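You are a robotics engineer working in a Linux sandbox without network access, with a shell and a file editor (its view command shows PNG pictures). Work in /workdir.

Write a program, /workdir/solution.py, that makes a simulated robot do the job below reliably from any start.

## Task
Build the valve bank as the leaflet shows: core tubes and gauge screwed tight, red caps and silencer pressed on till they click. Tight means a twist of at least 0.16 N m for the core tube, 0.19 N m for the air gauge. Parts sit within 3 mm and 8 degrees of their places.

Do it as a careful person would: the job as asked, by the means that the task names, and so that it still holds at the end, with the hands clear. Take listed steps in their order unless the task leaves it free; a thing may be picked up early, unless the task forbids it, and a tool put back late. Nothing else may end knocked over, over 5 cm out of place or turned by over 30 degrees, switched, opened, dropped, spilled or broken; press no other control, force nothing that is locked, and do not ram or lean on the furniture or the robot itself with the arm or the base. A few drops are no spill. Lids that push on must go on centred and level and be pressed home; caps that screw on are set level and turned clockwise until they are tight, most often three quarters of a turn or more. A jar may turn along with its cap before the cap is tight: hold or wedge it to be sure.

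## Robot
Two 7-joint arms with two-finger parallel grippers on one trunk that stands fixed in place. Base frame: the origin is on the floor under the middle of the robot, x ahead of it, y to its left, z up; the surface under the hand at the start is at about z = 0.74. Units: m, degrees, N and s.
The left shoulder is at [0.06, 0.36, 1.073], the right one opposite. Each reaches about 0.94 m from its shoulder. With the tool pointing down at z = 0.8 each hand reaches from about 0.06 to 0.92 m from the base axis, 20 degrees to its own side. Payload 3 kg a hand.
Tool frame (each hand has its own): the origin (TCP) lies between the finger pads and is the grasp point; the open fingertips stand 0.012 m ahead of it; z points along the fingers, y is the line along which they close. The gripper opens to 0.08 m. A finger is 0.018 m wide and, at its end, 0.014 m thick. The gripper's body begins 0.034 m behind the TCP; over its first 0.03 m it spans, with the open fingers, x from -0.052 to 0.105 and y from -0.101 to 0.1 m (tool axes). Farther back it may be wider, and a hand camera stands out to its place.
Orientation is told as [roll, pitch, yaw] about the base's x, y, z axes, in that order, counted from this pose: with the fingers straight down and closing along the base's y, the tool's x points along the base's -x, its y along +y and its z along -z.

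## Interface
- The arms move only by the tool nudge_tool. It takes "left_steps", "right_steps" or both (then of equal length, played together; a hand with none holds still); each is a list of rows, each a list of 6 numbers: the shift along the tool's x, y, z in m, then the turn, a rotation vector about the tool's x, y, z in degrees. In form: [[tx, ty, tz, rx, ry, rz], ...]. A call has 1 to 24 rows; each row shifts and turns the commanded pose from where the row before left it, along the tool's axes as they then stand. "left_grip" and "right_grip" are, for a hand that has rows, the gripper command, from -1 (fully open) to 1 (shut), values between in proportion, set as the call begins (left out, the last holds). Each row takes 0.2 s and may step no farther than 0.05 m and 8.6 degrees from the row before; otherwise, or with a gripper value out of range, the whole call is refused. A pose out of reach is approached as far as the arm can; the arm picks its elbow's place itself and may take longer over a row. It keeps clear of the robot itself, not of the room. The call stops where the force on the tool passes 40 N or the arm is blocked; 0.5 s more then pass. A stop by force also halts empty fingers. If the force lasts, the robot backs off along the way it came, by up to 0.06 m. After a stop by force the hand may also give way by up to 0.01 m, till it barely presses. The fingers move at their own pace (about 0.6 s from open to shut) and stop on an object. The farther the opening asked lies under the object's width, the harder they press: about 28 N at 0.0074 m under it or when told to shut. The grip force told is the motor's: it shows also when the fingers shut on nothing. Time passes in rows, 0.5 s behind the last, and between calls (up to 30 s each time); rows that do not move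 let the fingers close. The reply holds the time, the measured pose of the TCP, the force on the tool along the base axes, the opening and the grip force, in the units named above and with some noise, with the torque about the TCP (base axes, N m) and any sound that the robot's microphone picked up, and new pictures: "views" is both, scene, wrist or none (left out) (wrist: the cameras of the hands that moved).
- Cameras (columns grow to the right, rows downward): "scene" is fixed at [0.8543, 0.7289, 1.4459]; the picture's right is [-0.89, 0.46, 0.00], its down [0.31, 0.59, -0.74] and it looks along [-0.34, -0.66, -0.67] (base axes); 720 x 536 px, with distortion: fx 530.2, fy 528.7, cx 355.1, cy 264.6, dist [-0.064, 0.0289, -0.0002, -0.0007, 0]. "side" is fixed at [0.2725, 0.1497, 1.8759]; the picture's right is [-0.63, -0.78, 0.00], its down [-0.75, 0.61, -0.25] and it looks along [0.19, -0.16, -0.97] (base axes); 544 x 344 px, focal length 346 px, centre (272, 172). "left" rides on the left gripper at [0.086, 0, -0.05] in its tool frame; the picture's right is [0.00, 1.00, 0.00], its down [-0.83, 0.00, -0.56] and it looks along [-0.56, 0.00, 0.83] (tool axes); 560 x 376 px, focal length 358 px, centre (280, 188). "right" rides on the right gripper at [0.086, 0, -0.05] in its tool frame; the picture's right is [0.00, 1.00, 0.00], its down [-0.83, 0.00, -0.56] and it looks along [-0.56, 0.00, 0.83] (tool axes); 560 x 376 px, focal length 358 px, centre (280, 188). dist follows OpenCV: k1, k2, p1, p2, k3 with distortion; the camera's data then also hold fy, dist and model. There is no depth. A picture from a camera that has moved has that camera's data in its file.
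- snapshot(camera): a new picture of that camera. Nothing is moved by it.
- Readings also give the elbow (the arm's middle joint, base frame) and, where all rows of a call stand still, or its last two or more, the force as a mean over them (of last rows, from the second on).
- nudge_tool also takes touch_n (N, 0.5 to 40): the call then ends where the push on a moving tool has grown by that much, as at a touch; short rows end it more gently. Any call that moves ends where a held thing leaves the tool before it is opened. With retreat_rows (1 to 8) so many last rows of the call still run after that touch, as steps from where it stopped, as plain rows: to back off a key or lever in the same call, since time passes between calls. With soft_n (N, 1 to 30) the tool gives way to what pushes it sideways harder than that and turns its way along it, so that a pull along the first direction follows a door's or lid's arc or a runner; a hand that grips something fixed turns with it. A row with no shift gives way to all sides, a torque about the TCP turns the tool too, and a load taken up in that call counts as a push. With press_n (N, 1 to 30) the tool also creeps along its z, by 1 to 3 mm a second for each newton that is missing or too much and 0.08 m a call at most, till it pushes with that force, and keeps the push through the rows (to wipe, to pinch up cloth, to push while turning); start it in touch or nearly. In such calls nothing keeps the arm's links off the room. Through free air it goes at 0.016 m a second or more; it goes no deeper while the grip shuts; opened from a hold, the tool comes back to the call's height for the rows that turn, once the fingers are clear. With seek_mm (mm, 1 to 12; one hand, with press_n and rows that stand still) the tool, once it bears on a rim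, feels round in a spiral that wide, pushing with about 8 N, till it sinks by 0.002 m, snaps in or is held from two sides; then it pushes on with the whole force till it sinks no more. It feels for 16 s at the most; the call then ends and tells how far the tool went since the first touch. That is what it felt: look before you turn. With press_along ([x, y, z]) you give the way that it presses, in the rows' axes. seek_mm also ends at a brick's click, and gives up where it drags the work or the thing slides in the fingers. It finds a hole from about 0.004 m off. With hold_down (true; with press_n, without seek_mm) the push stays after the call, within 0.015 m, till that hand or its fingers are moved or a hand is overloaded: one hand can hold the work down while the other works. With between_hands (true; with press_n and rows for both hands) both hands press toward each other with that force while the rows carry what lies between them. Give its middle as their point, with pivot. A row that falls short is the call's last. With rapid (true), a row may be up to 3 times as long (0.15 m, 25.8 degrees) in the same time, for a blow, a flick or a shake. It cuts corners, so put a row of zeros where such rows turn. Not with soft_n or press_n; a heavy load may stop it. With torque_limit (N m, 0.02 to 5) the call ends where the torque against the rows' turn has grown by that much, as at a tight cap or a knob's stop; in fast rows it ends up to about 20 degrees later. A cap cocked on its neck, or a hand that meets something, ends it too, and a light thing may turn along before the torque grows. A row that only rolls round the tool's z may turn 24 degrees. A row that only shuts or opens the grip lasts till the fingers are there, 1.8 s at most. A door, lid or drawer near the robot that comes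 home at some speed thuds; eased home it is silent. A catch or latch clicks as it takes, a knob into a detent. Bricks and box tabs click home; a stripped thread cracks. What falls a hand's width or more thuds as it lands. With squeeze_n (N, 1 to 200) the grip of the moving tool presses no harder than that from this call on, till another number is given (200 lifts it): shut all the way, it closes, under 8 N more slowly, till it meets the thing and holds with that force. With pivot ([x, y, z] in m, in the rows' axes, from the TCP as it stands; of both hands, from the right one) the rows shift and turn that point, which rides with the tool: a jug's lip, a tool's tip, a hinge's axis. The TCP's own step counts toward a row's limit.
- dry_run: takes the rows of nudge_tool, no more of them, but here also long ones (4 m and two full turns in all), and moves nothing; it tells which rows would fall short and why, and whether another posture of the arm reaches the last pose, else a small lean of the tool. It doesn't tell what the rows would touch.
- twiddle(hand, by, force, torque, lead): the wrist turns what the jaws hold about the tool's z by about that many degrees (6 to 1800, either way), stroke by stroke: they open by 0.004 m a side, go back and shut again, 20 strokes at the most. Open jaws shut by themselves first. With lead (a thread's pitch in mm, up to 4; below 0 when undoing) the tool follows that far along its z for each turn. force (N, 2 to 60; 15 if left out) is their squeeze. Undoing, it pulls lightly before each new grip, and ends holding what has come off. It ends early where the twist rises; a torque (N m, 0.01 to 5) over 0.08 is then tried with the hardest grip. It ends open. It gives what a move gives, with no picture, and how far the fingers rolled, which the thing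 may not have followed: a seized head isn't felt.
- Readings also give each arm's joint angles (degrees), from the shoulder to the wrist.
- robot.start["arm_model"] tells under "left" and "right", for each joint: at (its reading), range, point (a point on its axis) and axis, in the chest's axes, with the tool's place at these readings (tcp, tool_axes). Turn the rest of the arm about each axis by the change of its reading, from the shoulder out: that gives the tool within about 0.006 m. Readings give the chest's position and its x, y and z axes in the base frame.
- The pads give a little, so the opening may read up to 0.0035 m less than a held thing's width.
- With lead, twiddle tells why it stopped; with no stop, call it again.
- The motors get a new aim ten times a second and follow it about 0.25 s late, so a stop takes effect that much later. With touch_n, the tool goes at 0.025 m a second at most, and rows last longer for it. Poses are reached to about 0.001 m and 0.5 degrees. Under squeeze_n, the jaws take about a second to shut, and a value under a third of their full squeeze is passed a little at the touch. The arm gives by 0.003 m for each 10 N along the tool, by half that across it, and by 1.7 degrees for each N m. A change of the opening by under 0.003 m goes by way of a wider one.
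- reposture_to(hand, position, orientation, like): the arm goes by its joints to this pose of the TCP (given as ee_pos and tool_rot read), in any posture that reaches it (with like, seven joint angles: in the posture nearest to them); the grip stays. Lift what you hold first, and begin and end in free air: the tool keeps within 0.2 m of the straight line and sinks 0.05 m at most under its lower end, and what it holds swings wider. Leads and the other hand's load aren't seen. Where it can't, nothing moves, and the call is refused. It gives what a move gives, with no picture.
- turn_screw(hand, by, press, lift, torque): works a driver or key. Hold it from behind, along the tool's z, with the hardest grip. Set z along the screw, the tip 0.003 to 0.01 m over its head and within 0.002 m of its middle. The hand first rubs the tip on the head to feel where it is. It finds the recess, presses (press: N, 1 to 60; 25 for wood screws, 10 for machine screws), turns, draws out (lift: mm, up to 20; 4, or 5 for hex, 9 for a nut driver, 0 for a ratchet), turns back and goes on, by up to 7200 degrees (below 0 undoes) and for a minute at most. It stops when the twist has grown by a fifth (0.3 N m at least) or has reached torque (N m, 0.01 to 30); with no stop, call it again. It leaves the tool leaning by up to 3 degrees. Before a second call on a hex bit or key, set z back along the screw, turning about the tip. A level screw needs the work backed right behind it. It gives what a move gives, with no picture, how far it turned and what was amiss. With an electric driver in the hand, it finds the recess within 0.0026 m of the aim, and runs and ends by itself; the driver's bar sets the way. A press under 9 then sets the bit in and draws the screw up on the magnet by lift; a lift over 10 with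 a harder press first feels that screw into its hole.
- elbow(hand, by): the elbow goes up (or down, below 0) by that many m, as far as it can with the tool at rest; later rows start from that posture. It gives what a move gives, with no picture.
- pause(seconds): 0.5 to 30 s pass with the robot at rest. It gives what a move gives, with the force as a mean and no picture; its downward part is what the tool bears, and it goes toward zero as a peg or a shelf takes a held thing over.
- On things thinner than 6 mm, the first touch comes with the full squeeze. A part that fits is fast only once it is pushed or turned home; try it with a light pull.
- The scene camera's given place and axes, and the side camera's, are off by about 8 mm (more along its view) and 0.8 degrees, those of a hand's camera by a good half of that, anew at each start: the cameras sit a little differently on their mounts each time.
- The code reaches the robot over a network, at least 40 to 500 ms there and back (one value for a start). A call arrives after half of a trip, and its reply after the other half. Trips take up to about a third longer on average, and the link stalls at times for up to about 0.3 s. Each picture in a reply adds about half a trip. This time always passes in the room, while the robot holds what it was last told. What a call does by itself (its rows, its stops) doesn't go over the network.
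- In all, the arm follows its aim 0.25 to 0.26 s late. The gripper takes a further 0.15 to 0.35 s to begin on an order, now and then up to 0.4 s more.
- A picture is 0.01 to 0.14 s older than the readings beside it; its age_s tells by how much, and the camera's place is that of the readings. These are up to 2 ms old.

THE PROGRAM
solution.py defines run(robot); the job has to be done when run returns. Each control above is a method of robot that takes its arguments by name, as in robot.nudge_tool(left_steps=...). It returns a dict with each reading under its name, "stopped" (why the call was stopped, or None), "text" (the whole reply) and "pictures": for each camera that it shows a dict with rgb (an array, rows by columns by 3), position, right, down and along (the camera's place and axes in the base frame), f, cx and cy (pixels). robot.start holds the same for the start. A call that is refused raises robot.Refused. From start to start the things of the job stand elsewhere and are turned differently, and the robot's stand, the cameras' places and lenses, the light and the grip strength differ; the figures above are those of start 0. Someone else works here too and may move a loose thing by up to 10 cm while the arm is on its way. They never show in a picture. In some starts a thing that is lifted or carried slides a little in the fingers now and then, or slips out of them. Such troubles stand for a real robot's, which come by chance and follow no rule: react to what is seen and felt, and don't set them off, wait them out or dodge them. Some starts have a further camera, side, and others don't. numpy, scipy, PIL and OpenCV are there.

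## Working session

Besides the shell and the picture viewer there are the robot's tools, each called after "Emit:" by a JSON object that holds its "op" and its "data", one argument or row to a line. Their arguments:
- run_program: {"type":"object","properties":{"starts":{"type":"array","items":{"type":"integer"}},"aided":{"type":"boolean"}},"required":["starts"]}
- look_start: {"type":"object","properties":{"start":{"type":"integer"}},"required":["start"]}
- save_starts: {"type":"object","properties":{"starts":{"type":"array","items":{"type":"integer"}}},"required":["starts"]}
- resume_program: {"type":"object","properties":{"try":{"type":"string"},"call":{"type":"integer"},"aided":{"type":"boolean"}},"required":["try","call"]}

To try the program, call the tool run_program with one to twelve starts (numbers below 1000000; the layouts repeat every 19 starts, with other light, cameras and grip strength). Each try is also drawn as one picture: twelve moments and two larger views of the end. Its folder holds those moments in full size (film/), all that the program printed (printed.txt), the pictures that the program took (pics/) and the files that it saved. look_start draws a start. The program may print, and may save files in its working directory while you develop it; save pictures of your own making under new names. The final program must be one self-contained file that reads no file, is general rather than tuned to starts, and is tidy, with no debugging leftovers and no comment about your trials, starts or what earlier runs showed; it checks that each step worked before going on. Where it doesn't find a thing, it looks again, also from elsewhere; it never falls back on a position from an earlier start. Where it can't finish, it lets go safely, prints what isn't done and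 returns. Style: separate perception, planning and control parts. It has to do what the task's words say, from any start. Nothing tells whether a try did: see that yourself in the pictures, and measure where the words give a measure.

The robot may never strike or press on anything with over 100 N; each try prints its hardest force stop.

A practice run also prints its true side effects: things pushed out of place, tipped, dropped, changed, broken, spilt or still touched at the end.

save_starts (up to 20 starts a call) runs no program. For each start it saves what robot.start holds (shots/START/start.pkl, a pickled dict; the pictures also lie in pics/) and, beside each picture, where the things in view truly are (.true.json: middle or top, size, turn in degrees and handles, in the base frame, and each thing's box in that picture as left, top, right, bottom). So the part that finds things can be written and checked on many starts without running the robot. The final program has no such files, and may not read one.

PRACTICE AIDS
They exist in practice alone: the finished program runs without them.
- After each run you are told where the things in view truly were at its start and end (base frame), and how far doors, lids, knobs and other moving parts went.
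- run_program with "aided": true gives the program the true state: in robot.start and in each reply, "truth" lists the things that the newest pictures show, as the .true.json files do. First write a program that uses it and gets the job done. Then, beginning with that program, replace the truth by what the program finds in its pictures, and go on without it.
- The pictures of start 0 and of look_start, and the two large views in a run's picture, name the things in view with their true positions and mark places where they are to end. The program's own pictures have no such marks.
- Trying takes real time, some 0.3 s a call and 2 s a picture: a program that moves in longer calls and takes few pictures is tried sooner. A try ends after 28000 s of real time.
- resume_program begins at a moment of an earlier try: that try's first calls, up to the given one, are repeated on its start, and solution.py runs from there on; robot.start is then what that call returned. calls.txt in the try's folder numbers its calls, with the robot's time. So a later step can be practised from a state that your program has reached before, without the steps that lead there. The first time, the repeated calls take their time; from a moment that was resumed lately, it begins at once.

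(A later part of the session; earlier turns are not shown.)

```bash
cd /workdir && wc -l src/* dev/*.py | tail -40 && cat dev/mk.sh && cat src/10_geometry.py
```

```text
    28 dev/ba1.py
    17 dev/ba2.py
    97 dev/base.py
    69 dev/c1.py
    29 dev/colstat.py
    10 dev/data.py
    37 dev/dims.py
    39 dev/dims2.py
    93 dev/dlog.py
    16 dev/e1.py
    24 dev/e2.py
    39 dev/e3.py
    17 dev/e4.py
    61 dev/e5.py
    33 dev/geo.py
     9 dev/h1.py
    15 dev/h2.py
    38 dev/lib.py
    14 dev/mont.py
    15 dev/o1.py
    20 dev/o2.py
    33 dev/p1.py
     9 dev/p2.py
    13 dev/p3.py
    21 dev/rv.py
     6 dev/t1.py
     9 dev/t10.py
    11 dev/t11.py
    16 dev/t12.py
    18 dev/t2.py
    20 dev/t3.py
    21 dev/t4.py
    20 dev/t5.py
    17 dev/t6.py
     5 dev/t7.py
     5 dev/t8.py
    17 dev/t9.py
    47 dev/x1.py
    33 dev/xlib.py
  2779 total
cd /workdir; cat src/*.py > solution.py; [ "$1" = log ] && cat dev/dlog.py >> solution.py; python -m py_compile solution.py && (python -m pyflakes solution.py 2>/dev/null | head -20); wc -l solution.py
"""Builds the valve bank of the leaflet with two arms and their hand cameras.

The file has five sections: geometry, the shapes of the things, perception, planning, and control
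with the job itself. Lengths are in metres, angles in degrees, poses are 4 x 4 matrices.
"""
import copy
import heapq
import itertools
from dataclasses import dataclass, field, replace
from functools import cache, cached_property
from operator import attrgetter

import cv2
import numpy as np
from scipy.optimize import least_squares
from scipy.spatial import ConvexHull, KDTree
from scipy.spatial.transform import Rotation

# ======================================================================================
# Geometry
# ======================================================================================

MM = 0.001
UP = np.array([0.0, 0.0, 1.0])
FINGERS_DOWN = np.diag([-1.0, 1.0, -1.0])


def unit(v):
    return v / np.maximum(np.linalg.norm(v, axis=-1, keepdims=True), 1e-12)


def wrap(angle):
    return (angle + 180.0) % 360.0 - 180.0


def heading(v):
    return np.degrees(np.arctan2(v[1], v[0]))


def angle_between(a, b):
    return np.degrees(np.arccos(np.clip(unit(a) @ unit(b), -1.0, 1.0)))


def turn(x=0.0, y=0.0, z=0.0):
    """Rotation matrix of a rotation vector in degrees."""
    return cv2.Rodrigues(np.radians([x, y, z]))[0]


def swing(a, b):
    """The least rotation that takes direction a to direction b."""
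    axis = np.cross(a, b)
    if np.linalg.norm(axis) < 1e-9:
        axis = np.cross(a, [0.3, 0.5, 0.8])
    return turn(*unit(axis) * angle_between(a, b))


def pose(position=(0.0, 0.0, 0.0), rotation=np.eye(3)):
    T = np.eye(4)
    T[:3, :3], T[:3, 3] = rotation, position
    return T


def inverse(T):
    return pose(-T[:3, :3].T @ T[:3, 3], T[:3, :3].T)


def apply(T, points):
    return np.asarray(points) @ T[:3, :3].T + T[:3, 3]


def shifted(T, offset):
    return pose(T[:3, 3] + offset, T[:3, :3])


def at_height(T, z):
    return shifted(T, (z - T[2, 3]) * UP)


def backed(T, distance):
    """A tool pose drawn back along the fingers."""
    return shifted(T, -distance * T[:3, 2])


def attitude(yaw=0.0, pitch=0.0, roll=0.0):
    """Tool axes; with a pitch above zero the fingers point to the camera's side and it rises."""
    return turn(z=yaw) @ turn(y=pitch) @ turn(x=roll) @ FINGERS_DOWN


def lean_and_spin(R):
    """Splits tool axes into a lean from the vertical (rotation vector) and a turn about it."""
    lean = swing(-UP, R[:, 2])
    return Rotation.from_matrix(lean).as_rotvec(degrees=True), heading(-(lean.T @ R)[:, 0])


def flat_distance(a, b):
    return float(np.hypot(a[0] - b[0], a[1] - b[1]))


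class Solid:
    """A convex body of one colour."""

    def __init__(self, corners, colour):
        hull = ConvexHull(corners)
        self.hull, self.colour = hull, colour
        self.corners = hull.points[hull.vertices]
        planes = hull.equations[np.unique(hull.equations.round(6), axis=0, return_index=True)[1]]
        self.normals, self.offsets = planes[:, :3], planes[:, 3]

    def distance(self, points):
        """How far points lie outside the nearest face's plane (below zero inside)."""
        return (points @ self.normals.T + self.offsets).max(axis=-1)

    def hides(self, points, eye):
        """Which of the points are behind this body, seen from the eye."""
        start = points @ self.normals.T + self.offsets + 0.3 * MM
        end = self.normals @ eye + self.offsets + 0.3 * MM
        share = start / np.where(start == end, 1e-12, start - end)
        enter = np.where(start > 0, np.where(end > 0, 2.0, share), 0.0).max(axis=1)
        leave = np.where((start <= 0) & (end > 0), share, 1.0).min(axis=1)
        return enter < leave

    def surface(self, spacing):
        """Evenly strewn surface points with their normals."""
        a, b, c = (self.hull.points[self.hull.simplices[:, k]] for k in range(3))
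        area = np.cumsum(np.linalg.norm(np.cross(b - a, c - a), axis=1) / 2)
        count = max(1, round(area[-1] / spacing ** 2))
        face = np.searchsorted(area, (np.arange(count) + 0.5) * area[-1] / count)
        s, t = ((np.arange(count)[:, None] * [0.7548777, 0.5698403] + 0.5) % 1).T[:, :, None]
        s = np.sqrt(s)
        return (1 - s) * a[face] + s * (1 - t) * b[face] + s * t * c[face], self.hull.equations[face, :3]

    def edges(self, spacing):
        """Rows of point, direction, the two faces' normals and length, along all edges."""
        rows, hull = [], self.hull
        for i, k in itertools.product(range(len(hull.simplices)), range(3)):
            j = hull.neighbors[i, k]
            n1, n2 = hull.equations[[i, j], :3]
            if i < j and n1 @ n2 < 0.9999:
                a, b = hull.points[np.delete(hull.simplices[i], k)]
                length = np.linalg.norm(b - a)
                count = max(1, round(length / spacing))
                rows += [[*a + (b - a) * (m + 0.5) / count, *unit(b - a), *n1, *n2, length / count]
                         for m in range(count)]
        return np.array(rows)


def box(x, y, z, colour=None):
    """A box from its three ranges in millimetres."""
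    return Solid(np.array(list(itertools.product(x, y, z))) * MM, colour)


def drum(profile, colour=None, at=(0, 0), sides=20):
    """A body of revolution about z from (radius, height) pairs in millimetres."""
    angles = np.arange(sides) * 2 * np.pi / sides
    rings = [(at[0] + r * np.cos(a), at[1] + r * np.sin(a), z) for r, z in profile for a in angles]
    return Solid(np.array(rings) * MM, colour)


class Shape:
    """A rigid thing made of solids, sampled for comparing with pictures and for clearance."""

    def __init__(self, *solids, spacing=2.5 * MM):
        self.solids, self.spacing = solids, spacing
        self.corners = np.vstack([s.corners for s in solids])
        self.middle = (self.corners.min(axis=0) + self.corners.max(axis=0)) / 2
        self.radius = np.linalg.norm(self.corners - self.middle, axis=1).max()

    def distance(self, points):
        return np.min([s.distance(points) for s in self.solids], axis=0)

    def hides(self, points, eye):
        return np.any([s.hides(points, eye) for s in self.solids], axis=0)

    @cached_property
    def surface(self):
        """Points, normals and colours of the outer surface."""
        samples = [s.surface(self.spacing) for s in self.solids]
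        points, normals = (np.vstack(column) for column in zip(*samples))
        colours = np.concatenate([[s.colour or 0] * len(p) for s, (p, _) in zip(self.solids, samples)])
        outer = self.distance(points + 0.1 * MM * normals) > 0
        return points[outer], normals[outer], colours[outer]

    @cached_property
    def edges(self):
        return np.vstack([s.edges(self.spacing) for s in self.solids])

    @cached_property
    def cloud(self):
        return np.vstack([self.surface[0], self.edges[::2, :3], self.corners])
```

```bash
cd /workdir && cat src/00* 2>/dev/null; cat src/20_shapes.py
```

```text
# ======================================================================================
# The things
# ======================================================================================

STEEL, GREEN, RED, BRASS, BROWN, WOOD, BLACK, JET, PALE = range(1, 10)
DULL = (BRASS, BROWN, JET, PALE)
SHADES = {STEEL: DULL, BRASS: DULL, BROWN: DULL, RED: (RED, BRASS, BROWN, JET), None: (RED, *DULL),
          WOOD: (BRASS, BROWN, JET), BLACK: DULL, PALE: (PALE,)}
TABLE_Z = 0.740

PLUNGER = Shape(drum([(5, 0), (5.8, 1), (5.8, 3)], BLACK),
                drum([(5.8, 3), (5.8, 35.6), (4.8, 37.5)], STEEL), spacing=1.8 * MM)
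TUBE = Shape(drum([(14.2, 0), (14.9, 1.5), (14.9, 11), (14.5, 12)], BRASS),
             drum([(8.5, 12), (8.5, 45.4), (7.5, 46.4)], STEEL),
             drum([(4.9, 46.4), (4.9, 52.4), (4.5, 53.6)], STEEL))
COIL = Shape(box((-14.7, 14.7), (-14.7, 14.7), (0, 32.4), BLACK),
             box((14.7, 59.7), (-9.3, 9.3), (14, 28.8), BLACK),
             box((40.2, 48.8), (-4.3, 4.3), (28.8, 29), BRASS),
             box((49, 55), (-3, 3), (0, 14), BRASS),
             drum([(8.9, 32.4), (8.9, 32.5)], BLACK), spacing=3 * MM)
CAP = Shape(drum([(11.8, 0), (12, 12.5), (10, 14)], RED))
GAUGE = Shape(drum([(3.5, 0), (3.5, 10)], BRASS),
              drum([(6, 10), (6, 18.5)], BRASS),
              drum([(19.5, 18.5), (19.5, 38.2)], BLACK, sides=28),
              drum([(19, 38.2), (19, 38.4)], PALE, sides=28), spacing=3 * MM)
SILENCER = Shape(drum([(3.1, 0), (3.1, 12)], BRASS),
                 drum([(8.6, 12), (8.6, 17.7)], BRASS),
                 drum([(8, 17.7), (7.2, 41.6), (6.1, 43)], BROWN), spacing=2 * MM)

SEATS = (90 * MM, 30 * MM, -30 * MM, -90 * MM)
COLLAR_Z = 38.3 * MM
MANIFOLD = Shape(box((-40, 70), (-195, 195), (0, 8), PALE),
                 box((-38, -32), (-180, 180), (8, 8.1), BRASS),
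                 box((-25, 25), (-172, 172), (8, 36), PALE),
                 box((42, 62), (-115, 115), (8, 60), PALE),
                 *(drum([(9.25, 36), (9.25, 42)], BRASS, (0, y / MM)) for y in SEATS),
                 *(box((-35, -25), (y / MM - 6, y / MM + 6), (15, 27)) for y in SEATS), spacing=4 * MM)
BLOCK = Shape(box((-25, 25), (-80, 80), (0, 22), WOOD), spacing=4 * MM)
LEAFLET = Shape(Solid(np.array([(x, y, z) for x, z in ((0, 0), (152, 252), (157, 252), (200, 0))
                                for y in (-210, 210)]) * MM, None), spacing=10 * MM)


def tipped(angle):
    """The direction in a round part that is up when its axis leans by the angle."""
    return np.sin(np.radians(angle)), 0.0, np.cos(np.radians(angle))


@dataclass(frozen=True)
class Grip:
    """Where the pads take a part: a point and a width in millimetres, and the axis along which they close.

    Without an axis they close across a round part. The cost says how much a grip is disliked."""
    point: tuple
    width: float
    axis: int = None
    cost: float = 0.0


def across(width, *heights):
    return tuple(Grip((0, 0, z), width, cost=rank) for rank, z in enumerate(heights))


def endwise(length):
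    return Grip((0, 0, length / 2), length, axis=2, cost=3),


@dataclass(frozen=True)
class Thread:
    """How far a part turns till it is home, the torque that counts as tight, and the width of its nut.

    A nut lies at the foot; the fingertips get at it when the palm is down on the part."""
    angle: float
    tight: float
    nut: float = None


@dataclass(frozen=True, eq=False)
class Kind:
    """A kind of part. Heights on the manifold are those of the part's foot above the table."""
    name: str
    shape: Shape
    telltale: int           # the colour that gives it away
    rests: tuple            # the directions in it that can be up, the most useful first
    lean: float             # how far off upright it may be let go; 0 if it topples too easily
    grips: tuple
    seats: tuple            # its places along the manifold
    mouth: float            # the height at which it first meets its seat
    entered: float          # the height under which it has passed every ledge
    home: float             # the height at which it is fitted
    travel: float = 0.0     # the last of the way, which it goes by being screwed or pressed
    thread: Thread = None
    clicks: bool = False
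    round: bool = True


PLUNGERS = Kind("plunger", PLUNGER, PALE, (tipped(0), tipped(90), tipped(180)), lean=6,
                grips=across(12, 30, 33, 36) + endwise(38), seats=SEATS, mouth=0.042, entered=0.036, home=0.028)
TUBES = Kind("core tube", TUBE, BRASS, (tipped(0), tipped(100), tipped(90)), lean=18,
             grips=across(17, 29, 36) + endwise(55), seats=SEATS, mouth=0.066, entered=0.0408, home=0.036,
             travel=0.003, thread=Thread(1080, 0.16, nut=0.03))
GAUGES = Kind("air gauge", GAUGE, JET, (tipped(0), tipped(51), tipped(90), tipped(180)), lean=0,
              grips=across(41, 28, 33) + endwise(39), seats=(-0.15,), mouth=0.036, entered=0.0342, home=0.029,
              travel=0.003, thread=Thread(1440, 0.19))
COILS = Kind("coil", COIL, JET, ((0, 0, 1), (1, 0, 0), (0, 1, 0), (0, -1, 0), (0, 0, -1)), lean=12,
             grips=(*(Grip((0, 0, z), 30, axis=1, cost=rank) for rank, z in enumerate((19, 25, 30))),
                    Grip((22.5, 0, 23), 75, axis=0, cost=6), Grip((30, 0, 23), 19, axis=1, cost=8), *endwise(33)),
             seats=SEATS, mouth=0.091, entered=0.053, home=0.048, round=False)
CAPS = Kind("cap", CAP, RED, (tipped(0), tipped(90), tipped(180)), lean=18,
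            grips=across(24, 7.5, 11) + endwise(14), seats=SEATS, mouth=0.091, entered=0.088, home=0.083,
            travel=0.001, clicks=True)
SILENCERS = Kind("silencer", SILENCER, BROWN, (tipped(0), tipped(93), tipped(180)), lean=0,
                 grips=across(15, 37, 31) + endwise(44), seats=(0.15,), mouth=0.036, entered=0.031, home=0.024,
                 travel=0.001, clicks=True)
STEPS = (PLUNGERS, TUBES, GAUGES, COILS, CAPS, SILENCERS)

PAD = 6 * MM        # from the TCP to the middle of the pads' hold
PALM = 34 * MM      # from the TCP back to the gripper's body


@cache
def fingers(gap):
    """Both fingers, in the tool's frame."""
    inner = gap / MM / 2
    outline = [(inner, 12), (inner + 14.5, 12), (inner + 15, -8), (inner + 26, -24), (inner + 26, -34), (inner, -34)]
    return Shape(*(Solid(np.array([(x, side * y, z) for y, z in outline for x in (-9.5, 9.5)]) * MM, BLACK)
                   for side in (-1, 1)))
```

```bash
cd /workdir && cat src/30_perception.py
```

```text
# ======================================================================================
# Perception
# ======================================================================================

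TABLE_COLOUR = np.array([100.0, 131.0, 110.0], np.float32)
CAMERA_MOUNT = pose([0.086, 0.0, -0.05],
                    np.array([[0, 1, 0], [-0.8267, 0, -0.5627], [-0.5627, 0, 0.8267]]).T)


def ramp(x, low, high):
    return np.clip((x - low) / (high - low), 0.0, 1.0)


def blur(image, sigma):
    return cv2.GaussianBlur(image, (0, 0), sigma)


def sample(image, uv):
    """Bilinear values of a picture at the pixel positions uv (..., 2); zero outside it."""
    flat = np.ascontiguousarray(uv, np.float32).reshape(-1, uv.shape[-2], 2)
    values = cv2.remap(image, flat, None, cv2.INTER_LINEAR)
    return values.reshape(uv.shape[:-1] + image.shape[2:])


@dataclass
class Calibration:
    """What is learnt about a hand camera: how it really sits, and its colour balance."""
    mount: np.ndarray = field(default_factory=CAMERA_MOUNT.copy)
    gain: np.ndarray = field(default_factory=lambda: np.ones(3, np.float32))


class View:
    """One picture of a hand camera, with its colours and edges."""

    def __init__(self, picture, tcp, gap, calibration):
        axes = np.column_stack([picture["right"], picture["down"], picture["along"]])
        u, _, vt = np.linalg.svd(axes @ CAMERA_MOUNT[:3, :3].T)
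        self.tool, self.gap, self.calibration = pose(tcp, u @ vt), gap, calibration
        self.focal, self.centre = picture["f"], np.array([picture["cx"], picture["cy"]]) - 0.5
        rgb = picture["rgb"].astype(np.float32)
        red, green, blue = np.log(rgb + 1).transpose(2, 0, 1)
        table = (red + blue - 2 * green < -0.3) & (red - green < -0.15) & (blue - green < 0.03)
        if table.mean() > 0.1:
            calibration.gain = TABLE_COLOUR / np.median(rgb[table], axis=0)
        self.pixels, self.gain = picture["rgb"], calibration.gain

    @property
    def rgb(self):
        return self.pixels.astype(np.float32) * self.gain

    @property
    def camera(self):
        return self.tool @ self.calibration.mount

    def project(self, points, frame=np.eye(4)):
        """Pixels and depths of points given in a frame, or in each of a stack of frames."""
        T = inverse(self.camera) @ frame
        local = points @ np.swapaxes(T[..., :3, :3], -1, -2) + T[..., None, :3, 3]
        depth = np.maximum(local[..., 2], 5 * MM)
        return local[..., :2] / depth[..., None] * self.focal + self.centre, depth

    def on_plane(self, uv, z):
        """Where the rays through pixels meet the level plane at height z."""
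        camera, flat = self.camera, (np.asarray(uv) - self.centre) / self.focal
        rays = flat @ camera[:3, :2].T + camera[:3, 2]
        return camera[:3, 3] + rays * ((z - camera[2, 3]) / np.minimum(rays[..., 2:], -0.02))

    def shows(self, thing):
        (uv,), (depth,) = self.project(thing.middle[None])
        return depth > 30 * MM and (abs(uv - self.centre) < self.centre + 0.5 * thing.shape.radius * self.focal / depth).all()

    def outline(self, solids, frame, margin=0):
        """Mask of the pixels that solids cover."""
        mask = np.zeros(self.pixels.shape[:2], np.uint8)
        for solid in solids:
            uv, depth = self.project(solid.corners, frame)
            if depth.max() > 5 * MM:
                cv2.fillConvexPoly(mask, cv2.convexHull(uv.round().astype(np.int32)), 1)
        return cv2.dilate(mask, np.ones((2 * margin + 1,) * 2, np.uint8)) > 0

    def unmasked(self):
        """The same view for looking between the fingers."""
        view = copy.copy(self)
        view.clear = np.ones(self.pixels.shape[:2], np.float32)
        return view

    @cached_property
    def clear(self):
        """1 where the hand's own fingers are not in the way."""
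        mask = ~self.outline(fingers(self.gap).solids, self.tool, margin=8)
        mask[[0, -1]] = mask[:, [0, -1]] = False
        return mask.astype(np.float32)

    @cached_property
    def colours(self):
        """For each colour, how surely each pixel has it, from 0 to 255."""
        rgb = blur(self.rgb, 0.6)
        red, green, blue = np.log(rgb + 8).transpose(2, 0, 1)
        warmth, yellow, light = red - green, green - blue, rgb.max(axis=2)
        is_red = ramp(warmth - 0.8 * yellow, 0.1, 0.4)
        is_green = ramp(-warmth, 0.08, 0.18) * ramp(light, 28, 45)
        is_warm = ramp(warmth + 0.6 * yellow, 0.1, 0.3) * ramp(warmth, -0.15, 0.0) * (1 - is_red)
        neutral = np.clip(1 - is_red - is_green - is_warm, 0, 1)
        pale = neutral * ramp(light, 45, 75)
        shares = {RED: is_red, GREEN: is_green, PALE: pale, STEEL: pale, BLACK: neutral * ramp(light, 85, 55),
                  JET: neutral * ramp(light, 52, 34), BRASS: is_warm * ramp(yellow, 0.2, 0.45),
                  BROWN: is_warm * ramp(warmth, 0.05, 0.22) * ramp(yellow, 0.2, 0.4),
                  WOOD: is_warm * ramp(yellow, 0.62, 0.5)}
        return {colour: np.uint8(255 * share) for colour, share in shares.items()}

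    def colour(self, colour):
        """How surely each pixel has a colour and is no part of the hand, from 0 to 1."""
        return self.colours[colour] * (self.clear / 255)

    @cached_property
    def edges(self):
        """Edge strength against the surroundings, as the cosine and sine of twice the direction."""
        logs = np.log(blur(self.rgb, 0.7) + 12)
        level = logs.mean(axis=2, keepdims=True)
        channels = np.concatenate([level, 1.5 * (logs - level)], axis=2)
        dx, dy = (cv2.Scharr(channels, cv2.CV_32F, *order) / 32 for order in ((1, 0), (0, 1)))
        xx, yy, xy = (dx * dx).sum(axis=2), (dy * dy).sum(axis=2), (dx * dy).sum(axis=2)
        strength = np.sqrt(xx + yy) + 1e-6
        scale = 1 / (strength * (1.5 * blur(strength, 2.5) + 0.25 * strength + 0.012))
        return np.dstack([yy - xx, -2 * xy]) * (scale * self.clear)[..., None]

    @cached_property
    def broad_edges(self):
        return 1.5 * blur(self.edges, 1.8)


def collar_marks(view):
    """Middles of the brass blobs that have a collar's size."""
    brass = cv2.resize(view.colour(BRASS), None, fx=3, fy=3, interpolation=cv2.INTER_CUBIC) > 0.5
    marks = []
    for contour in cv2.findContours(brass.astype(np.uint8), cv2.RETR_EXTERNAL, cv2.CHAIN_APPROX_NONE)[0]:
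        hull = cv2.convexHull(contour)
        moments = cv2.moments(hull)
        if moments["m00"] < 400 or hull.min() < 3 or (hull.max(axis=0) > np.array(brass.shape[::-1]) - 4).any():
            continue
        rim = view.on_plane((hull[:, 0] + 0.5) / 3 - 0.5, TABLE_Z + COLLAR_Z)[:, :2]
        narrow, wide = sorted(cv2.minAreaRect(rim.astype(np.float32))[1])
        if 16 * MM < narrow < 22 * MM and wide < 30 * MM and cv2.contourArea(contour) > 0.85 * moments["m00"]:
            marks.append((np.array([moments["m10"], moments["m01"]]) / moments["m00"] + 0.5) / 3 - 0.5)
    return np.reshape(marks, (-1, 2))


def find_manifold(views):
    """The manifold's rough pose, from the evenest row of four collars; None if there is none."""
    best, found = 10 * MM, None
    for view in views:
        spots = view.on_plane(collar_marks(view), TABLE_Z + COLLAR_Z)
        for right, left in itertools.permutations(spots, 2):
            row = left - right
            error = abs(np.linalg.norm(row) - (SEATS[0] - SEATS[-1])) / 2 + sum(
                np.linalg.norm(spots - right - row * k / 3, axis=1).min() for k in (1, 2))
            if row[1] > 0 and error < best:
                best, found = error, at_height(pose((left + right) / 2, turn(z=heading(row) - 90)), TABLE_Z)
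    return found


def calibrate(views, manifold):
    """Adjusts the hands' calibrations and the manifold's pose together to the collars as seen.

    Returns the pose and the typical error left, in pixels."""
    collars = np.array([[0, y, COLLAR_Z] for y in SEATS])
    hands = list({id(view.calibration): view.calibration for view in views}.values())
    sightings = []
    for view in views:
        marks = collar_marks(view)
        for uv, spot in zip(marks, view.on_plane(marks, TABLE_Z + COLLAR_Z)):
            misses = np.linalg.norm(apply(manifold, collars) - spot, axis=1)
            if misses.min() < 25 * MM:
                sightings.append((view, collars[[misses.argmin()]], uv))
    spread = np.tile([6 * MM] * 3 + [0.6] * 3, len(hands))

    def adopt(x):
        for hand, values in zip(hands, (x[3:] * spread).reshape(-1, 6)):
            hand.mount = CAMERA_MOUNT @ pose(values[:3], turn(*values[3:]))
        return manifold @ pose([x[0] * MM, x[1] * MM, 0], turn(z=x[2]))

    def errors(x):
        frame = adopt(x)
        return np.concatenate([view.project(point, frame)[0][0] - uv for view, point, uv in sightings]
                              + [0.1 * x[3:]])

    fit = least_squares(errors, np.zeros(3 + len(spread)), loss="soft_l1", f_scale=0.3)
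    return adopt(fit.x), np.median(abs(fit.fun[:2 * len(sightings)]))


@dataclass(eq=False)
class Thing:
    shape: Shape
    pose: np.ndarray
    kind: Kind = None
    score: float = 0.0

    @property
    def middle(self):
        return apply(self.pose, self.shape.middle)

    @property
    def cloud(self):
        return apply(self.pose, self.shape.cloud)

    @property
    def freedoms(self):
        """The ways in which it can visibly move while it rests as it does."""
        return SLIDE if self.kind and self.kind.round and abs(self.pose[2, 2]) > 0.99 else SLIDE_AND_TURN

    def hides(self, points, eye):
        back = inverse(self.pose)
        return self.shape.hides(apply(back, points), apply(back, eye))

    def clearance(self, other):
        """How far it keeps from another thing, at least; below zero if it cuts into it."""
        apart = np.linalg.norm(self.middle - other.middle) - self.shape.radius - other.shape.radius
        return apart if apart > 0.01 else other.shape.distance(apply(inverse(other.pose), self.cloud)).min()

    def screens(self, other, eye):
        """Whether it may stand between the eye and another thing."""
        ray = other.middle - eye
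        nearest = eye + ray * np.clip((self.middle - eye) @ ray / (ray @ ray), 0, 1)
        return np.linalg.norm(self.middle - nearest) < self.shape.radius + other.shape.radius


def rest_of(part):
    """The number, in its kind's list, of the rest that a part is nearest to."""
    up = part.pose[2, :3]
    if part.kind.round:
        up = np.array([np.hypot(up[0], up[1]), 0, up[2]])
    return int(np.argmax(np.array(part.kind.rests) @ up))


class Sighting:
    """The surface and the edges of a thing that a view ought to show."""

    def __init__(self, thing, view, others=()):
        shape, eye = thing.shape, view.camera[:3, 3]
        local_eye = apply(inverse(thing.pose), eye)
        screens = [other for other in others if other.screens(thing, eye)]

        def unhidden(points):
            world = apply(thing.pose, points)
            seen = sample(view.clear, view.project(world)[0]) > 0.9
            for other in screens:
                seen &= ~other.hides(world, eye)
            return seen

        points, normals, colours = shape.surface
        rays = unit(local_eye - points)
        facing = (rays * normals).sum(axis=1)
        mirrors_room = (2 * facing[:, None] * normals - rays) @ thing.pose[2, :3] > 0.4
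        keep = (facing > 0.15) & (colours > 0) & ((colours != STEEL) | mirrors_room)
        keep[keep] = ~shape.hides(points[keep], local_eye)
        points, colours = points[keep], colours[keep]
        area = facing[keep] / np.sqrt(np.bincount(colours, facing[keep])[colours])
        area /= max(area.sum(), 1e-9)
        seen = unhidden(points) if len(points) else np.zeros(0, bool)
        self.patches = [(colour, points[seen & (colours == colour)], area[seen & (colours == colour)])
                        for colour in set(colours[seen])]
        self.area = area[seen].sum()

        edges = shape.edges
        rays = unit(local_eye - edges[:, :3])
        first, second = ((rays * edges[:, k:k + 3]).sum(axis=1) > 0 for k in (6, 9))
        crease = (edges[:, 6:9] * edges[:, 9:12]).sum(axis=1) < 0.8
        weight = np.where(first != second, 1.0, 0.4 * (first & crease)) * edges[:, 12]
        keep = weight > 0
        keep[keep] = ~shape.hides(edges[keep, :3], local_eye)
        edges = edges[keep]
        step = np.diff([view.project(edges[:, :3] + k * MM * edges[:, 3:6], thing.pose)[0] for k in (0, 1)], axis=0)[0]
        weight = weight[keep] * np.linalg.norm(step, axis=1)
        seen = unhidden(edges[:, :3])
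        weight, twice = weight[seen] / weight.sum(), 2 * np.arctan2(step[seen, 1], step[seen, 0])
        self.view, self.lines, self.share = view, edges[seen, :3], weight.sum()
        self.pixels = view.project(self.lines, thing.pose)[0]
        self.strokes = step[seen] * edges[seen, 12:] / MM
        self.expected = np.column_stack([np.cos(twice), np.sin(twice)]) * weight[:, None]
        self.sharpness = 1 / (np.linalg.norm(thing.middle - eye) + 0.1) ** 2

    def discount(self, other):
        """Takes no more credit for edges that are those of another sighting in the same view."""
        apart, along = self.pixels[:, None] - other.pixels, unit(other.strokes)
        lengthwise = (apart * along).sum(axis=2)
        across = np.linalg.norm(apart - lengthwise[..., None] * along, axis=2)
        same = ((abs(lengthwise) < np.linalg.norm(other.strokes, axis=1)) & (across < 2)
                & (abs(unit(self.strokes) @ along.T) > 0.95))
        self.expected[same.any(axis=1)] = 0

    def in_sight(self, poses):
        """For each pose, the share of it that is in the picture and not behind the fingers."""
        return sample(self.view.clear, self.view.project(self.lines[::8], poses)[0]).mean(axis=1)

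    def colour_fit(self, poses):
        return sum(((sample(self.view.colours[colour], self.view.project(points, poses)[0]) / 127.5 - 1) @ area
                    for colour, points, area in self.patches), np.zeros(len(poses)))

    def edge_fit(self, poses, broad):
        found = sample(self.view.broad_edges if broad else self.view.edges, self.view.project(self.lines, poses)[0])
        return np.einsum("hnk,nk->h", found, self.expected)


class Match:
    """Rates poses close to a thing's own by how well they agree with several views."""

    def __init__(self, thing, views, others=()):
        views = sorted((view for view in views if view.shows(thing)),
                       key=lambda view: np.linalg.norm(view.camera[:3, 3] - thing.middle))
        sightings = (Sighting(thing, view, others) for view in views)
        least = min(0.3, 0.02 / thing.shape.radius)
        nearest = itertools.islice((sighting for sighting in sightings if sighting.share > least), 6)
        self.sightings = heapq.nlargest(4, nearest, key=lambda sighting: sighting.share ** 2 * sighting.sharpness)

    def fits(self, poses, broad=False):
        """The agreement in colour and in edges, each about 1 at best."""
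< truncated lines 319-346 >
...rs)
        if not match.sightings:
            return replace(thing, score=-1.0)
        for _ in range(6):
            poses = moved(thing, combinations @ freedoms * stride * MM)
            rates = match.rate(poses, broad=stride > 1)
            thing.pose, thing.score = poses[rates.argmax()], rates.max()
            if rates.argmax() == 0:
                break
    return thing


def own_score(thing, views, others):
    """A thing's rate without the edges that its neighbours account for."""
    match = Match(thing, views, others)
    for sighting, other in itertools.product(match.sightings, others):
        if thing.clearance(other) < 0.06:
            sighting.discount(Sighting(other, sighting.view))
    evidence = ramp(sum(sighting.share for sighting in match.sightings), 0.0, 0.7)
    return evidence * match.rate(thing.pose[None])[0] if match.sightings else -1.0


SURE, LIKELY, POSSIBLE = 0.66, 0.45, 0.3
BY_SCORE = attrgetter("score")
CELL = 2 * MM
MAP_CORNER = np.array([0.1, -0.9])
MAP_SIZE = (600, 900)
SLIDE, SLIDE_AND_TURN = np.eye(6)[[0, 1]], np.eye(6)[[0, 1, 5]]


def cell_of(points):
    cells = np.clip(((points[..., :2] - MAP_CORNER) / CELL).round().astype(int), 0, np.array(MAP_SIZE) - 1)
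    return cells[..., 0], cells[..., 1]


def colour_map(views, colour, z):
    """A map of the level plane at z: the most that any view shows of a colour there."""
    cells = np.dstack([*np.indices(MAP_SIZE) * CELL + MAP_CORNER[:, None, None], np.full(MAP_SIZE, z)])
    most = np.zeros(MAP_SIZE, np.float32)
    for view in views:
        uv, depth = view.project(cells)
        most = np.maximum(most, sample(view.colour(colour), uv) * (depth > 0.02))
    return most


def place_of(cells):
    """Points of the table from (column, row) positions in a map."""
    return np.insert(np.asarray(cells, float)[..., ::-1] * CELL + MAP_CORNER, 2, TABLE_Z, axis=-1)


class Scene:
    """What is known of the table and the things on it."""

    def __init__(self, manifold, views):
        self.manifold = Thing(MANIFOLD, manifold)
        self.loose, self.fitted = [], []
        greenness = colour_map(views, GREEN, TABLE_Z)
        green = cv2.morphologyEx(np.uint8(greenness > 0.7), cv2.MORPH_OPEN, np.ones((7, 7)))
        cloth = cv2.morphologyEx(np.uint8(greenness > 0.97), cv2.MORPH_OPEN, np.ones((15, 15)))
        _, labels, stats, _ = cv2.connectedComponentsWithStats(cloth)
        wide = np.flatnonzero(stats[1:, cv2.CC_STAT_AREA] * CELL ** 2 > 0.02) + 1
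        rim = cv2.convexHull(cv2.findNonZero(np.uint8(np.isin(labels, wide))))
        self.inland = cv2.distanceTransform(cv2.fillConvexPoly(np.zeros_like(green), rim, 1), cv2.DIST_L2, 5) * CELL
        self.far_edge = place_of(rim[:, 0])[:, 0].max()
        self.leaflets = self.find_leaflet(green, views)
        self.blocks = self.find_blocks(views)
        self.heights = np.full(MAP_SIZE, TABLE_Z)
        for thing in [self.manifold, *self.blocks]:
            for solid in thing.shape.solids:
                corners = apply(thing.pose, solid.corners)
                footprint = cv2.convexHull(np.column_stack(cell_of(corners)[::-1]).astype(np.int32))
                cv2.fillConvexPoly(self.heights, footprint, corners[:, 2].max())

    @property
    def fixtures(self):
        return [self.manifold, *self.blocks, *self.leaflets, *self.fitted]

    @property
    def things(self):
        return self.fixtures + self.loose

    def find_leaflet(self, green, views):
        """The leaflet is a wide patch of the table that is never seen green, with green around it."""
        front, side = np.linspace(-0.2, 0.2, 21), np.linspace(0.01, 0.09, 5)
        around = np.array([(-0.012, y, 0) for y in front] + [(x, y, 0) for x in side for y in (-0.222, 0.222)])
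        within = np.array([(0.012, y, 0) for y in front] + [(x, y, 0) for x in side for y in (-0.198, 0.198)])
        offsets = np.array(list(itertools.product(np.arange(0.08, 0.45, 0.008), np.arange(-0.4, 0.4, 0.008), [0])))
        spots = (self.manifold.pose[:3, 3] + offsets)[:, None]
        best, guess = 0.5, None
        for yaw in range(-30, 31, 2):
            R = turn(z=yaw)
            contrast = (green[cell_of(spots + around @ R.T)].mean(axis=1)
                        - green[cell_of(spots + within @ R.T)].mean(axis=1))
            contrast *= self.inland[cell_of(spots[:, 0])] > 0.03
            if contrast.max() > best:
                best, guess = contrast.max(), pose(spots[contrast.argmax(), 0], R)
        return [] if guess is None else [refine(Thing(LEAFLET, guess), views, [], SLIDE_AND_TURN, (6, 3, 1.5, 0.8))]

    def find_blocks(self, views):
        wood = np.uint8(colour_map(views, WOOD, TABLE_Z + 0.022) * (1 - colour_map(views, GREEN, TABLE_Z + 0.022)) > 0.5)
        wood = cv2.morphologyEx(wood, cv2.MORPH_CLOSE, np.ones((7, 7))) * (self.inland > 0)
        wood = cv2.morphologyEx(wood, cv2.MORPH_OPEN, np.ones((9, 9)))
        blocks = []
        for contour in cv2.findContours(wood, cv2.RETR_EXTERNAL, cv2.CHAIN_APPROX_SIMPLE)[0]:
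            if 0.004 < cv2.contourArea(contour) * CELL ** 2 < 0.016:
                corners = place_of(cv2.boxPoints(cv2.minAreaRect(contour)))
                long_side = max(corners[1] - corners[0], corners[2] - corners[1], key=np.linalg.norm)
                guess = Thing(BLOCK, pose(corners.mean(axis=0), turn(z=heading(long_side) - 90)))
                blocks.append(refine(guess, views, [], SLIDE_AND_TURN, (6, 3, 1.5, 0.8)))
        return [block for block in blocks if block.score > POSSIBLE]

    def resting(self, kind, rotation, spots):
        """Poses of a part that lies so, with its middle over each of the spots."""
        corners = (kind.shape.corners - kind.shape.middle) @ rotation.T
        poses = np.tile(pose(rotation=rotation), (len(spots), 1, 1))
        poses[:, :2, 3] = spots[:, :2]
        poses[:, 2, 3] = self.heights[cell_of(spots)] - corners[:, 2].min()
        poses[:, :3, 3] -= rotation @ kind.shape.middle
        return poses

    def settled(self, part):
        """A part that was let go, as it will come to rest."""
        up, now = np.array(part.kind.rests[rest_of(part)], float), part.pose[2, :3]
        if part.kind.round:
            up = turn(z=heading(now)) @ up
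        rotation = swing(part.pose[:3, :3] @ up, UP) @ part.pose[:3, :3]
        return replace(part, pose=self.resting(part.kind, rotation, part.middle[None])[0])

    def search(self, kind, up, spots, views, others):
        """The best fits of a part with the given side up and its middle over one of the spots."""
        turns = not kind.round or abs(up[2]) < 0.99
        guesses = []
        for yaw in range(0, 360, 15) if turns else [0]:
            poses = self.resting(kind, turn(z=yaw) @ swing(np.array(up, float), UP), spots)
            low = np.flatnonzero(poses[:, 2, 3] < poses[:, 2, 3].min() + 10 * MM)
            probe = low[np.linalg.norm(spots[low] - spots[low].mean(axis=0), axis=1).argmin()]
            match = Match(Thing(kind.shape, poses[probe]), views, others)
            if match.sightings:
                rates = match.rate(poses, broad=True)
                for _ in range(1 if turns else 3):
                    guesses.append(Thing(kind.shape, poses[rates.argmax()], kind, rates.max()))
                    rates[np.linalg.norm(spots - spots[rates.argmax()], axis=1) < 6 * MM] = -1
        guesses = sorted(guesses, key=BY_SCORE, reverse=True)[:3]
        fits = [refine(guess, views, others, guess.freedoms) for guess in guesses
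                if guess.score > max(POSSIBLE, guesses[0].score - 0.15)]
        return [replace(fit, score=own_score(fit, views, others)) for fit in fits
                if fit.score > POSSIBLE and all(fit.clearance(other) > -3 * MM for other in others)]

    def identify(self, kinds, foot, head, views, others):
        """The part that fits best along a ray; other rests are tried if standing fits badly.

        The ray meets the table at foot and passes over head 40 mm above it."""
        along = unit(head - foot + 1e-6)
        fits = []
        for rests in (slice(0, 1), slice(1, None)):
            for kind in kinds:
                step = min(3.5 * MM, kind.shape.radius / 7)
                spots = foot + np.array([a * along + b * np.cross(UP, along) for a, b in itertools.product(
                    np.arange(-5 * step, np.linalg.norm(head - foot) + 5 * step, step), np.arange(-5, 6) * step)])
                fits += [fit for up in kind.rests[rests] for fit in self.search(kind, up, spots, views, others)]
            if any(fit.score > SURE for fit in fits):
                break
        return max(fits, key=BY_SCORE, default=None)

    def traces(self, colour, views, reach):
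        """Blobs of a colour that no known thing accounts for, the largest first: (view, pixel)."""
        found = []
        for view in views:
            mask = view.colour(colour)
            for thing in self.things:
                alike = [solid for solid in thing.shape.solids if colour in SHADES[solid.colour]]
                mask = mask * ~view.outline(alike, thing.pose, margin=3)
            scale = view.focal / (view.camera[2, 3] - TABLE_Z) * 0.8
            density = blur(mask, (3 if colour == PALE else 5) * MM * scale)
            uv = np.argwhere((density == cv2.dilate(density, np.ones((9, 9)))) & (density > 0.3))[:, ::-1]
            found += [(density[v, u], view, (u, v)) for (u, v), spot in zip(uv, view.on_plane(uv, TABLE_Z))
                      if self.inland[cell_of(spot)] > 8 * MM and np.linalg.norm(spot - view.camera[:3, 3]) < reach]
        return [trace[1:] for trace in sorted(found, key=lambda trace: -trace[0])]

    def discover(self, views, reach=0.55, least=LIKELY):
        """Adds the parts that the views show and that are not known yet."""
        for colour in (JET, RED, BRASS, BROWN, PALE):
            kinds = [kind for kind in STEPS if kind.telltale == colour or {kind.telltale, colour} == {BRASS, BROWN}]
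            tried = []
            for view, (u, v) in self.traces(colour, views, reach):
                foot, head = (view.on_plane((u, v), TABLE_Z + z) * [1, 1, 0] for z in (0, 0.04))
                if any(flat_distance(foot + head, other) < 0.025 for other in tried) or any(
                        view.outline(part.shape.solids, part.pose, margin=2)[v, u] for part in self.loose
                        if part.kind in kinds and flat_distance(head, part.middle) < 0.1):
                    continue
                tried.append(foot + head)
                part = self.identify(kinds, foot, head, views, self.things)
                if part:
                    self.admit(part, least)

    def admit(self, part, least=LIKELY):
        """Adds a part that is missing; one more than are needed has to be surer than the rest."""
        rival = 0 if self.lacks(part.kind) else min((other.score for other in self.parts(part.kind)), default=SURE)
        if part.score > max(least, min(rival, SURE)):
            self.loose.append(part)

    def comb(self, kind, rests, views, spot=None):
        """Looks for parts on the manifold, where no colour gives them away; only near the spot if one is given."""
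        tile = np.array(list(itertools.product(np.arange(-5, 6) * 2.7 * MM, repeat=2)))
        fits = [Thing(kind.shape, shifted(seat, kind.travel * UP), kind) for seat in self.seats(kind)]
        for fit in fits:
            fit.score = own_score(fit, views, self.things)
        for up, corner in itertools.product(rests, itertools.product(np.arange(-0.04, 0.08, 0.027), np.arange(-0.2, 0.21, 0.027))):
            spots = apply(self.manifold.pose, np.insert(tile + corner, 2, 0, axis=1))
            if spot is None or flat_distance(spots.mean(axis=0), spot) < 0.11:
                fits += self.search(kind, up, spots, views, self.things)
        for fit in sorted(fits, key=BY_SCORE, reverse=True):
            if all(fit.clearance(other) > -3 * MM for other in self.loose):
                self.admit(fit)

    def review(self, part, views):
        """Brings a loose part in line with new views, and forgets it if they show that it is gone."""
        others = self.others(part)
        fit = refine(part, views, others, part.freedoms)
        fit.score = own_score(fit, views, others)
        if flat_distance(fit.middle, part.middle) > 4 * MM and fit.score < LIKELY:
            fit.score = 0.0
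        if fit.score < SURE:
            spot = part.middle * [1, 1, 0]
            fit = max(filter(None, [fit, self.identify([part.kind], spot, spot, views, others)]), key=BY_SCORE)
        part.pose, part.score = fit.pose, fit.score
        if part.score < POSSIBLE:
            self.loose.remove(part)

    def update(self, views, reach):
        """Reviews the loose parts that the views show well, and adds those that are new."""
        for part in list(self.loose):
            near = [view for view in views if np.linalg.norm(view.camera[:3, 3] - part.middle) < reach]
            if sum(s.share for s in Match(part, near, self.others(part)).sightings) > 1.2:
                self.review(part, near)
        self.discover(views, reach)

    def others(self, thing):
        return [other for other in self.things if other is not thing]

    def seats(self, kind):
        """The poses at which parts of a kind are still missing, from left to right."""
        seats = [self.manifold.pose @ pose((0, y, kind.home)) for y in kind.seats]
        return [seat for seat in seats if not any(
            part.kind is kind and flat_distance(part.pose[:, 3], seat[:, 3]) < 0.01 for part in self.fitted)]

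    def parts(self, kind):
        """The surest loose parts of a kind, no more than are needed."""
        parts = sorted((part for part in self.loose if part.kind is kind), key=BY_SCORE, reverse=True)
        return parts[:len(self.seats(kind))]

    def lacks(self, kind):
        return len(self.parts(kind)) < len(self.seats(kind))


def pose_in_hand(load, view):
    """Where a held part is in the tool's frame: as it was taken, unless the view clearly shows otherwise."""
    view = view.unmasked()
    expected, hand = replace(load, pose=view.tool @ load.pose), [Thing(fingers(view.gap), view.tool)]
    x, y, z = view.tool[:3, :3].T
    freedoms = np.array([[*z, 0, 0, 0], [*x, 0, 0, 0], [0, 0, 0, *y]])
    pivots = (0, -12, 12)
    if load.kind.round and load.pose[2, 2] < -0.999 and abs(load.pose[0, 3]) < 1 * MM:
        freedoms, pivots = freedoms[:1], (0,)
    pads = pose((0, 0, PAD))
    guesses = [view.tool @ pads @ pose((0, 0, slide), turn(y=pivot)) @ inverse(pads) @ load.pose
               for slide in (0, 5 * MM, 10 * MM) for pivot in pivots]
    kept = refine(expected, [view], hand, freedoms, strides=(0.15,))
    best = max((refine(replace(load, pose=guess), [view], hand, freedoms) for guess in guesses), key=BY_SCORE)
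    return inverse(view.tool) @ best.pose if best.score > max(LIKELY, kept.score + 0.2) else load.pose
```

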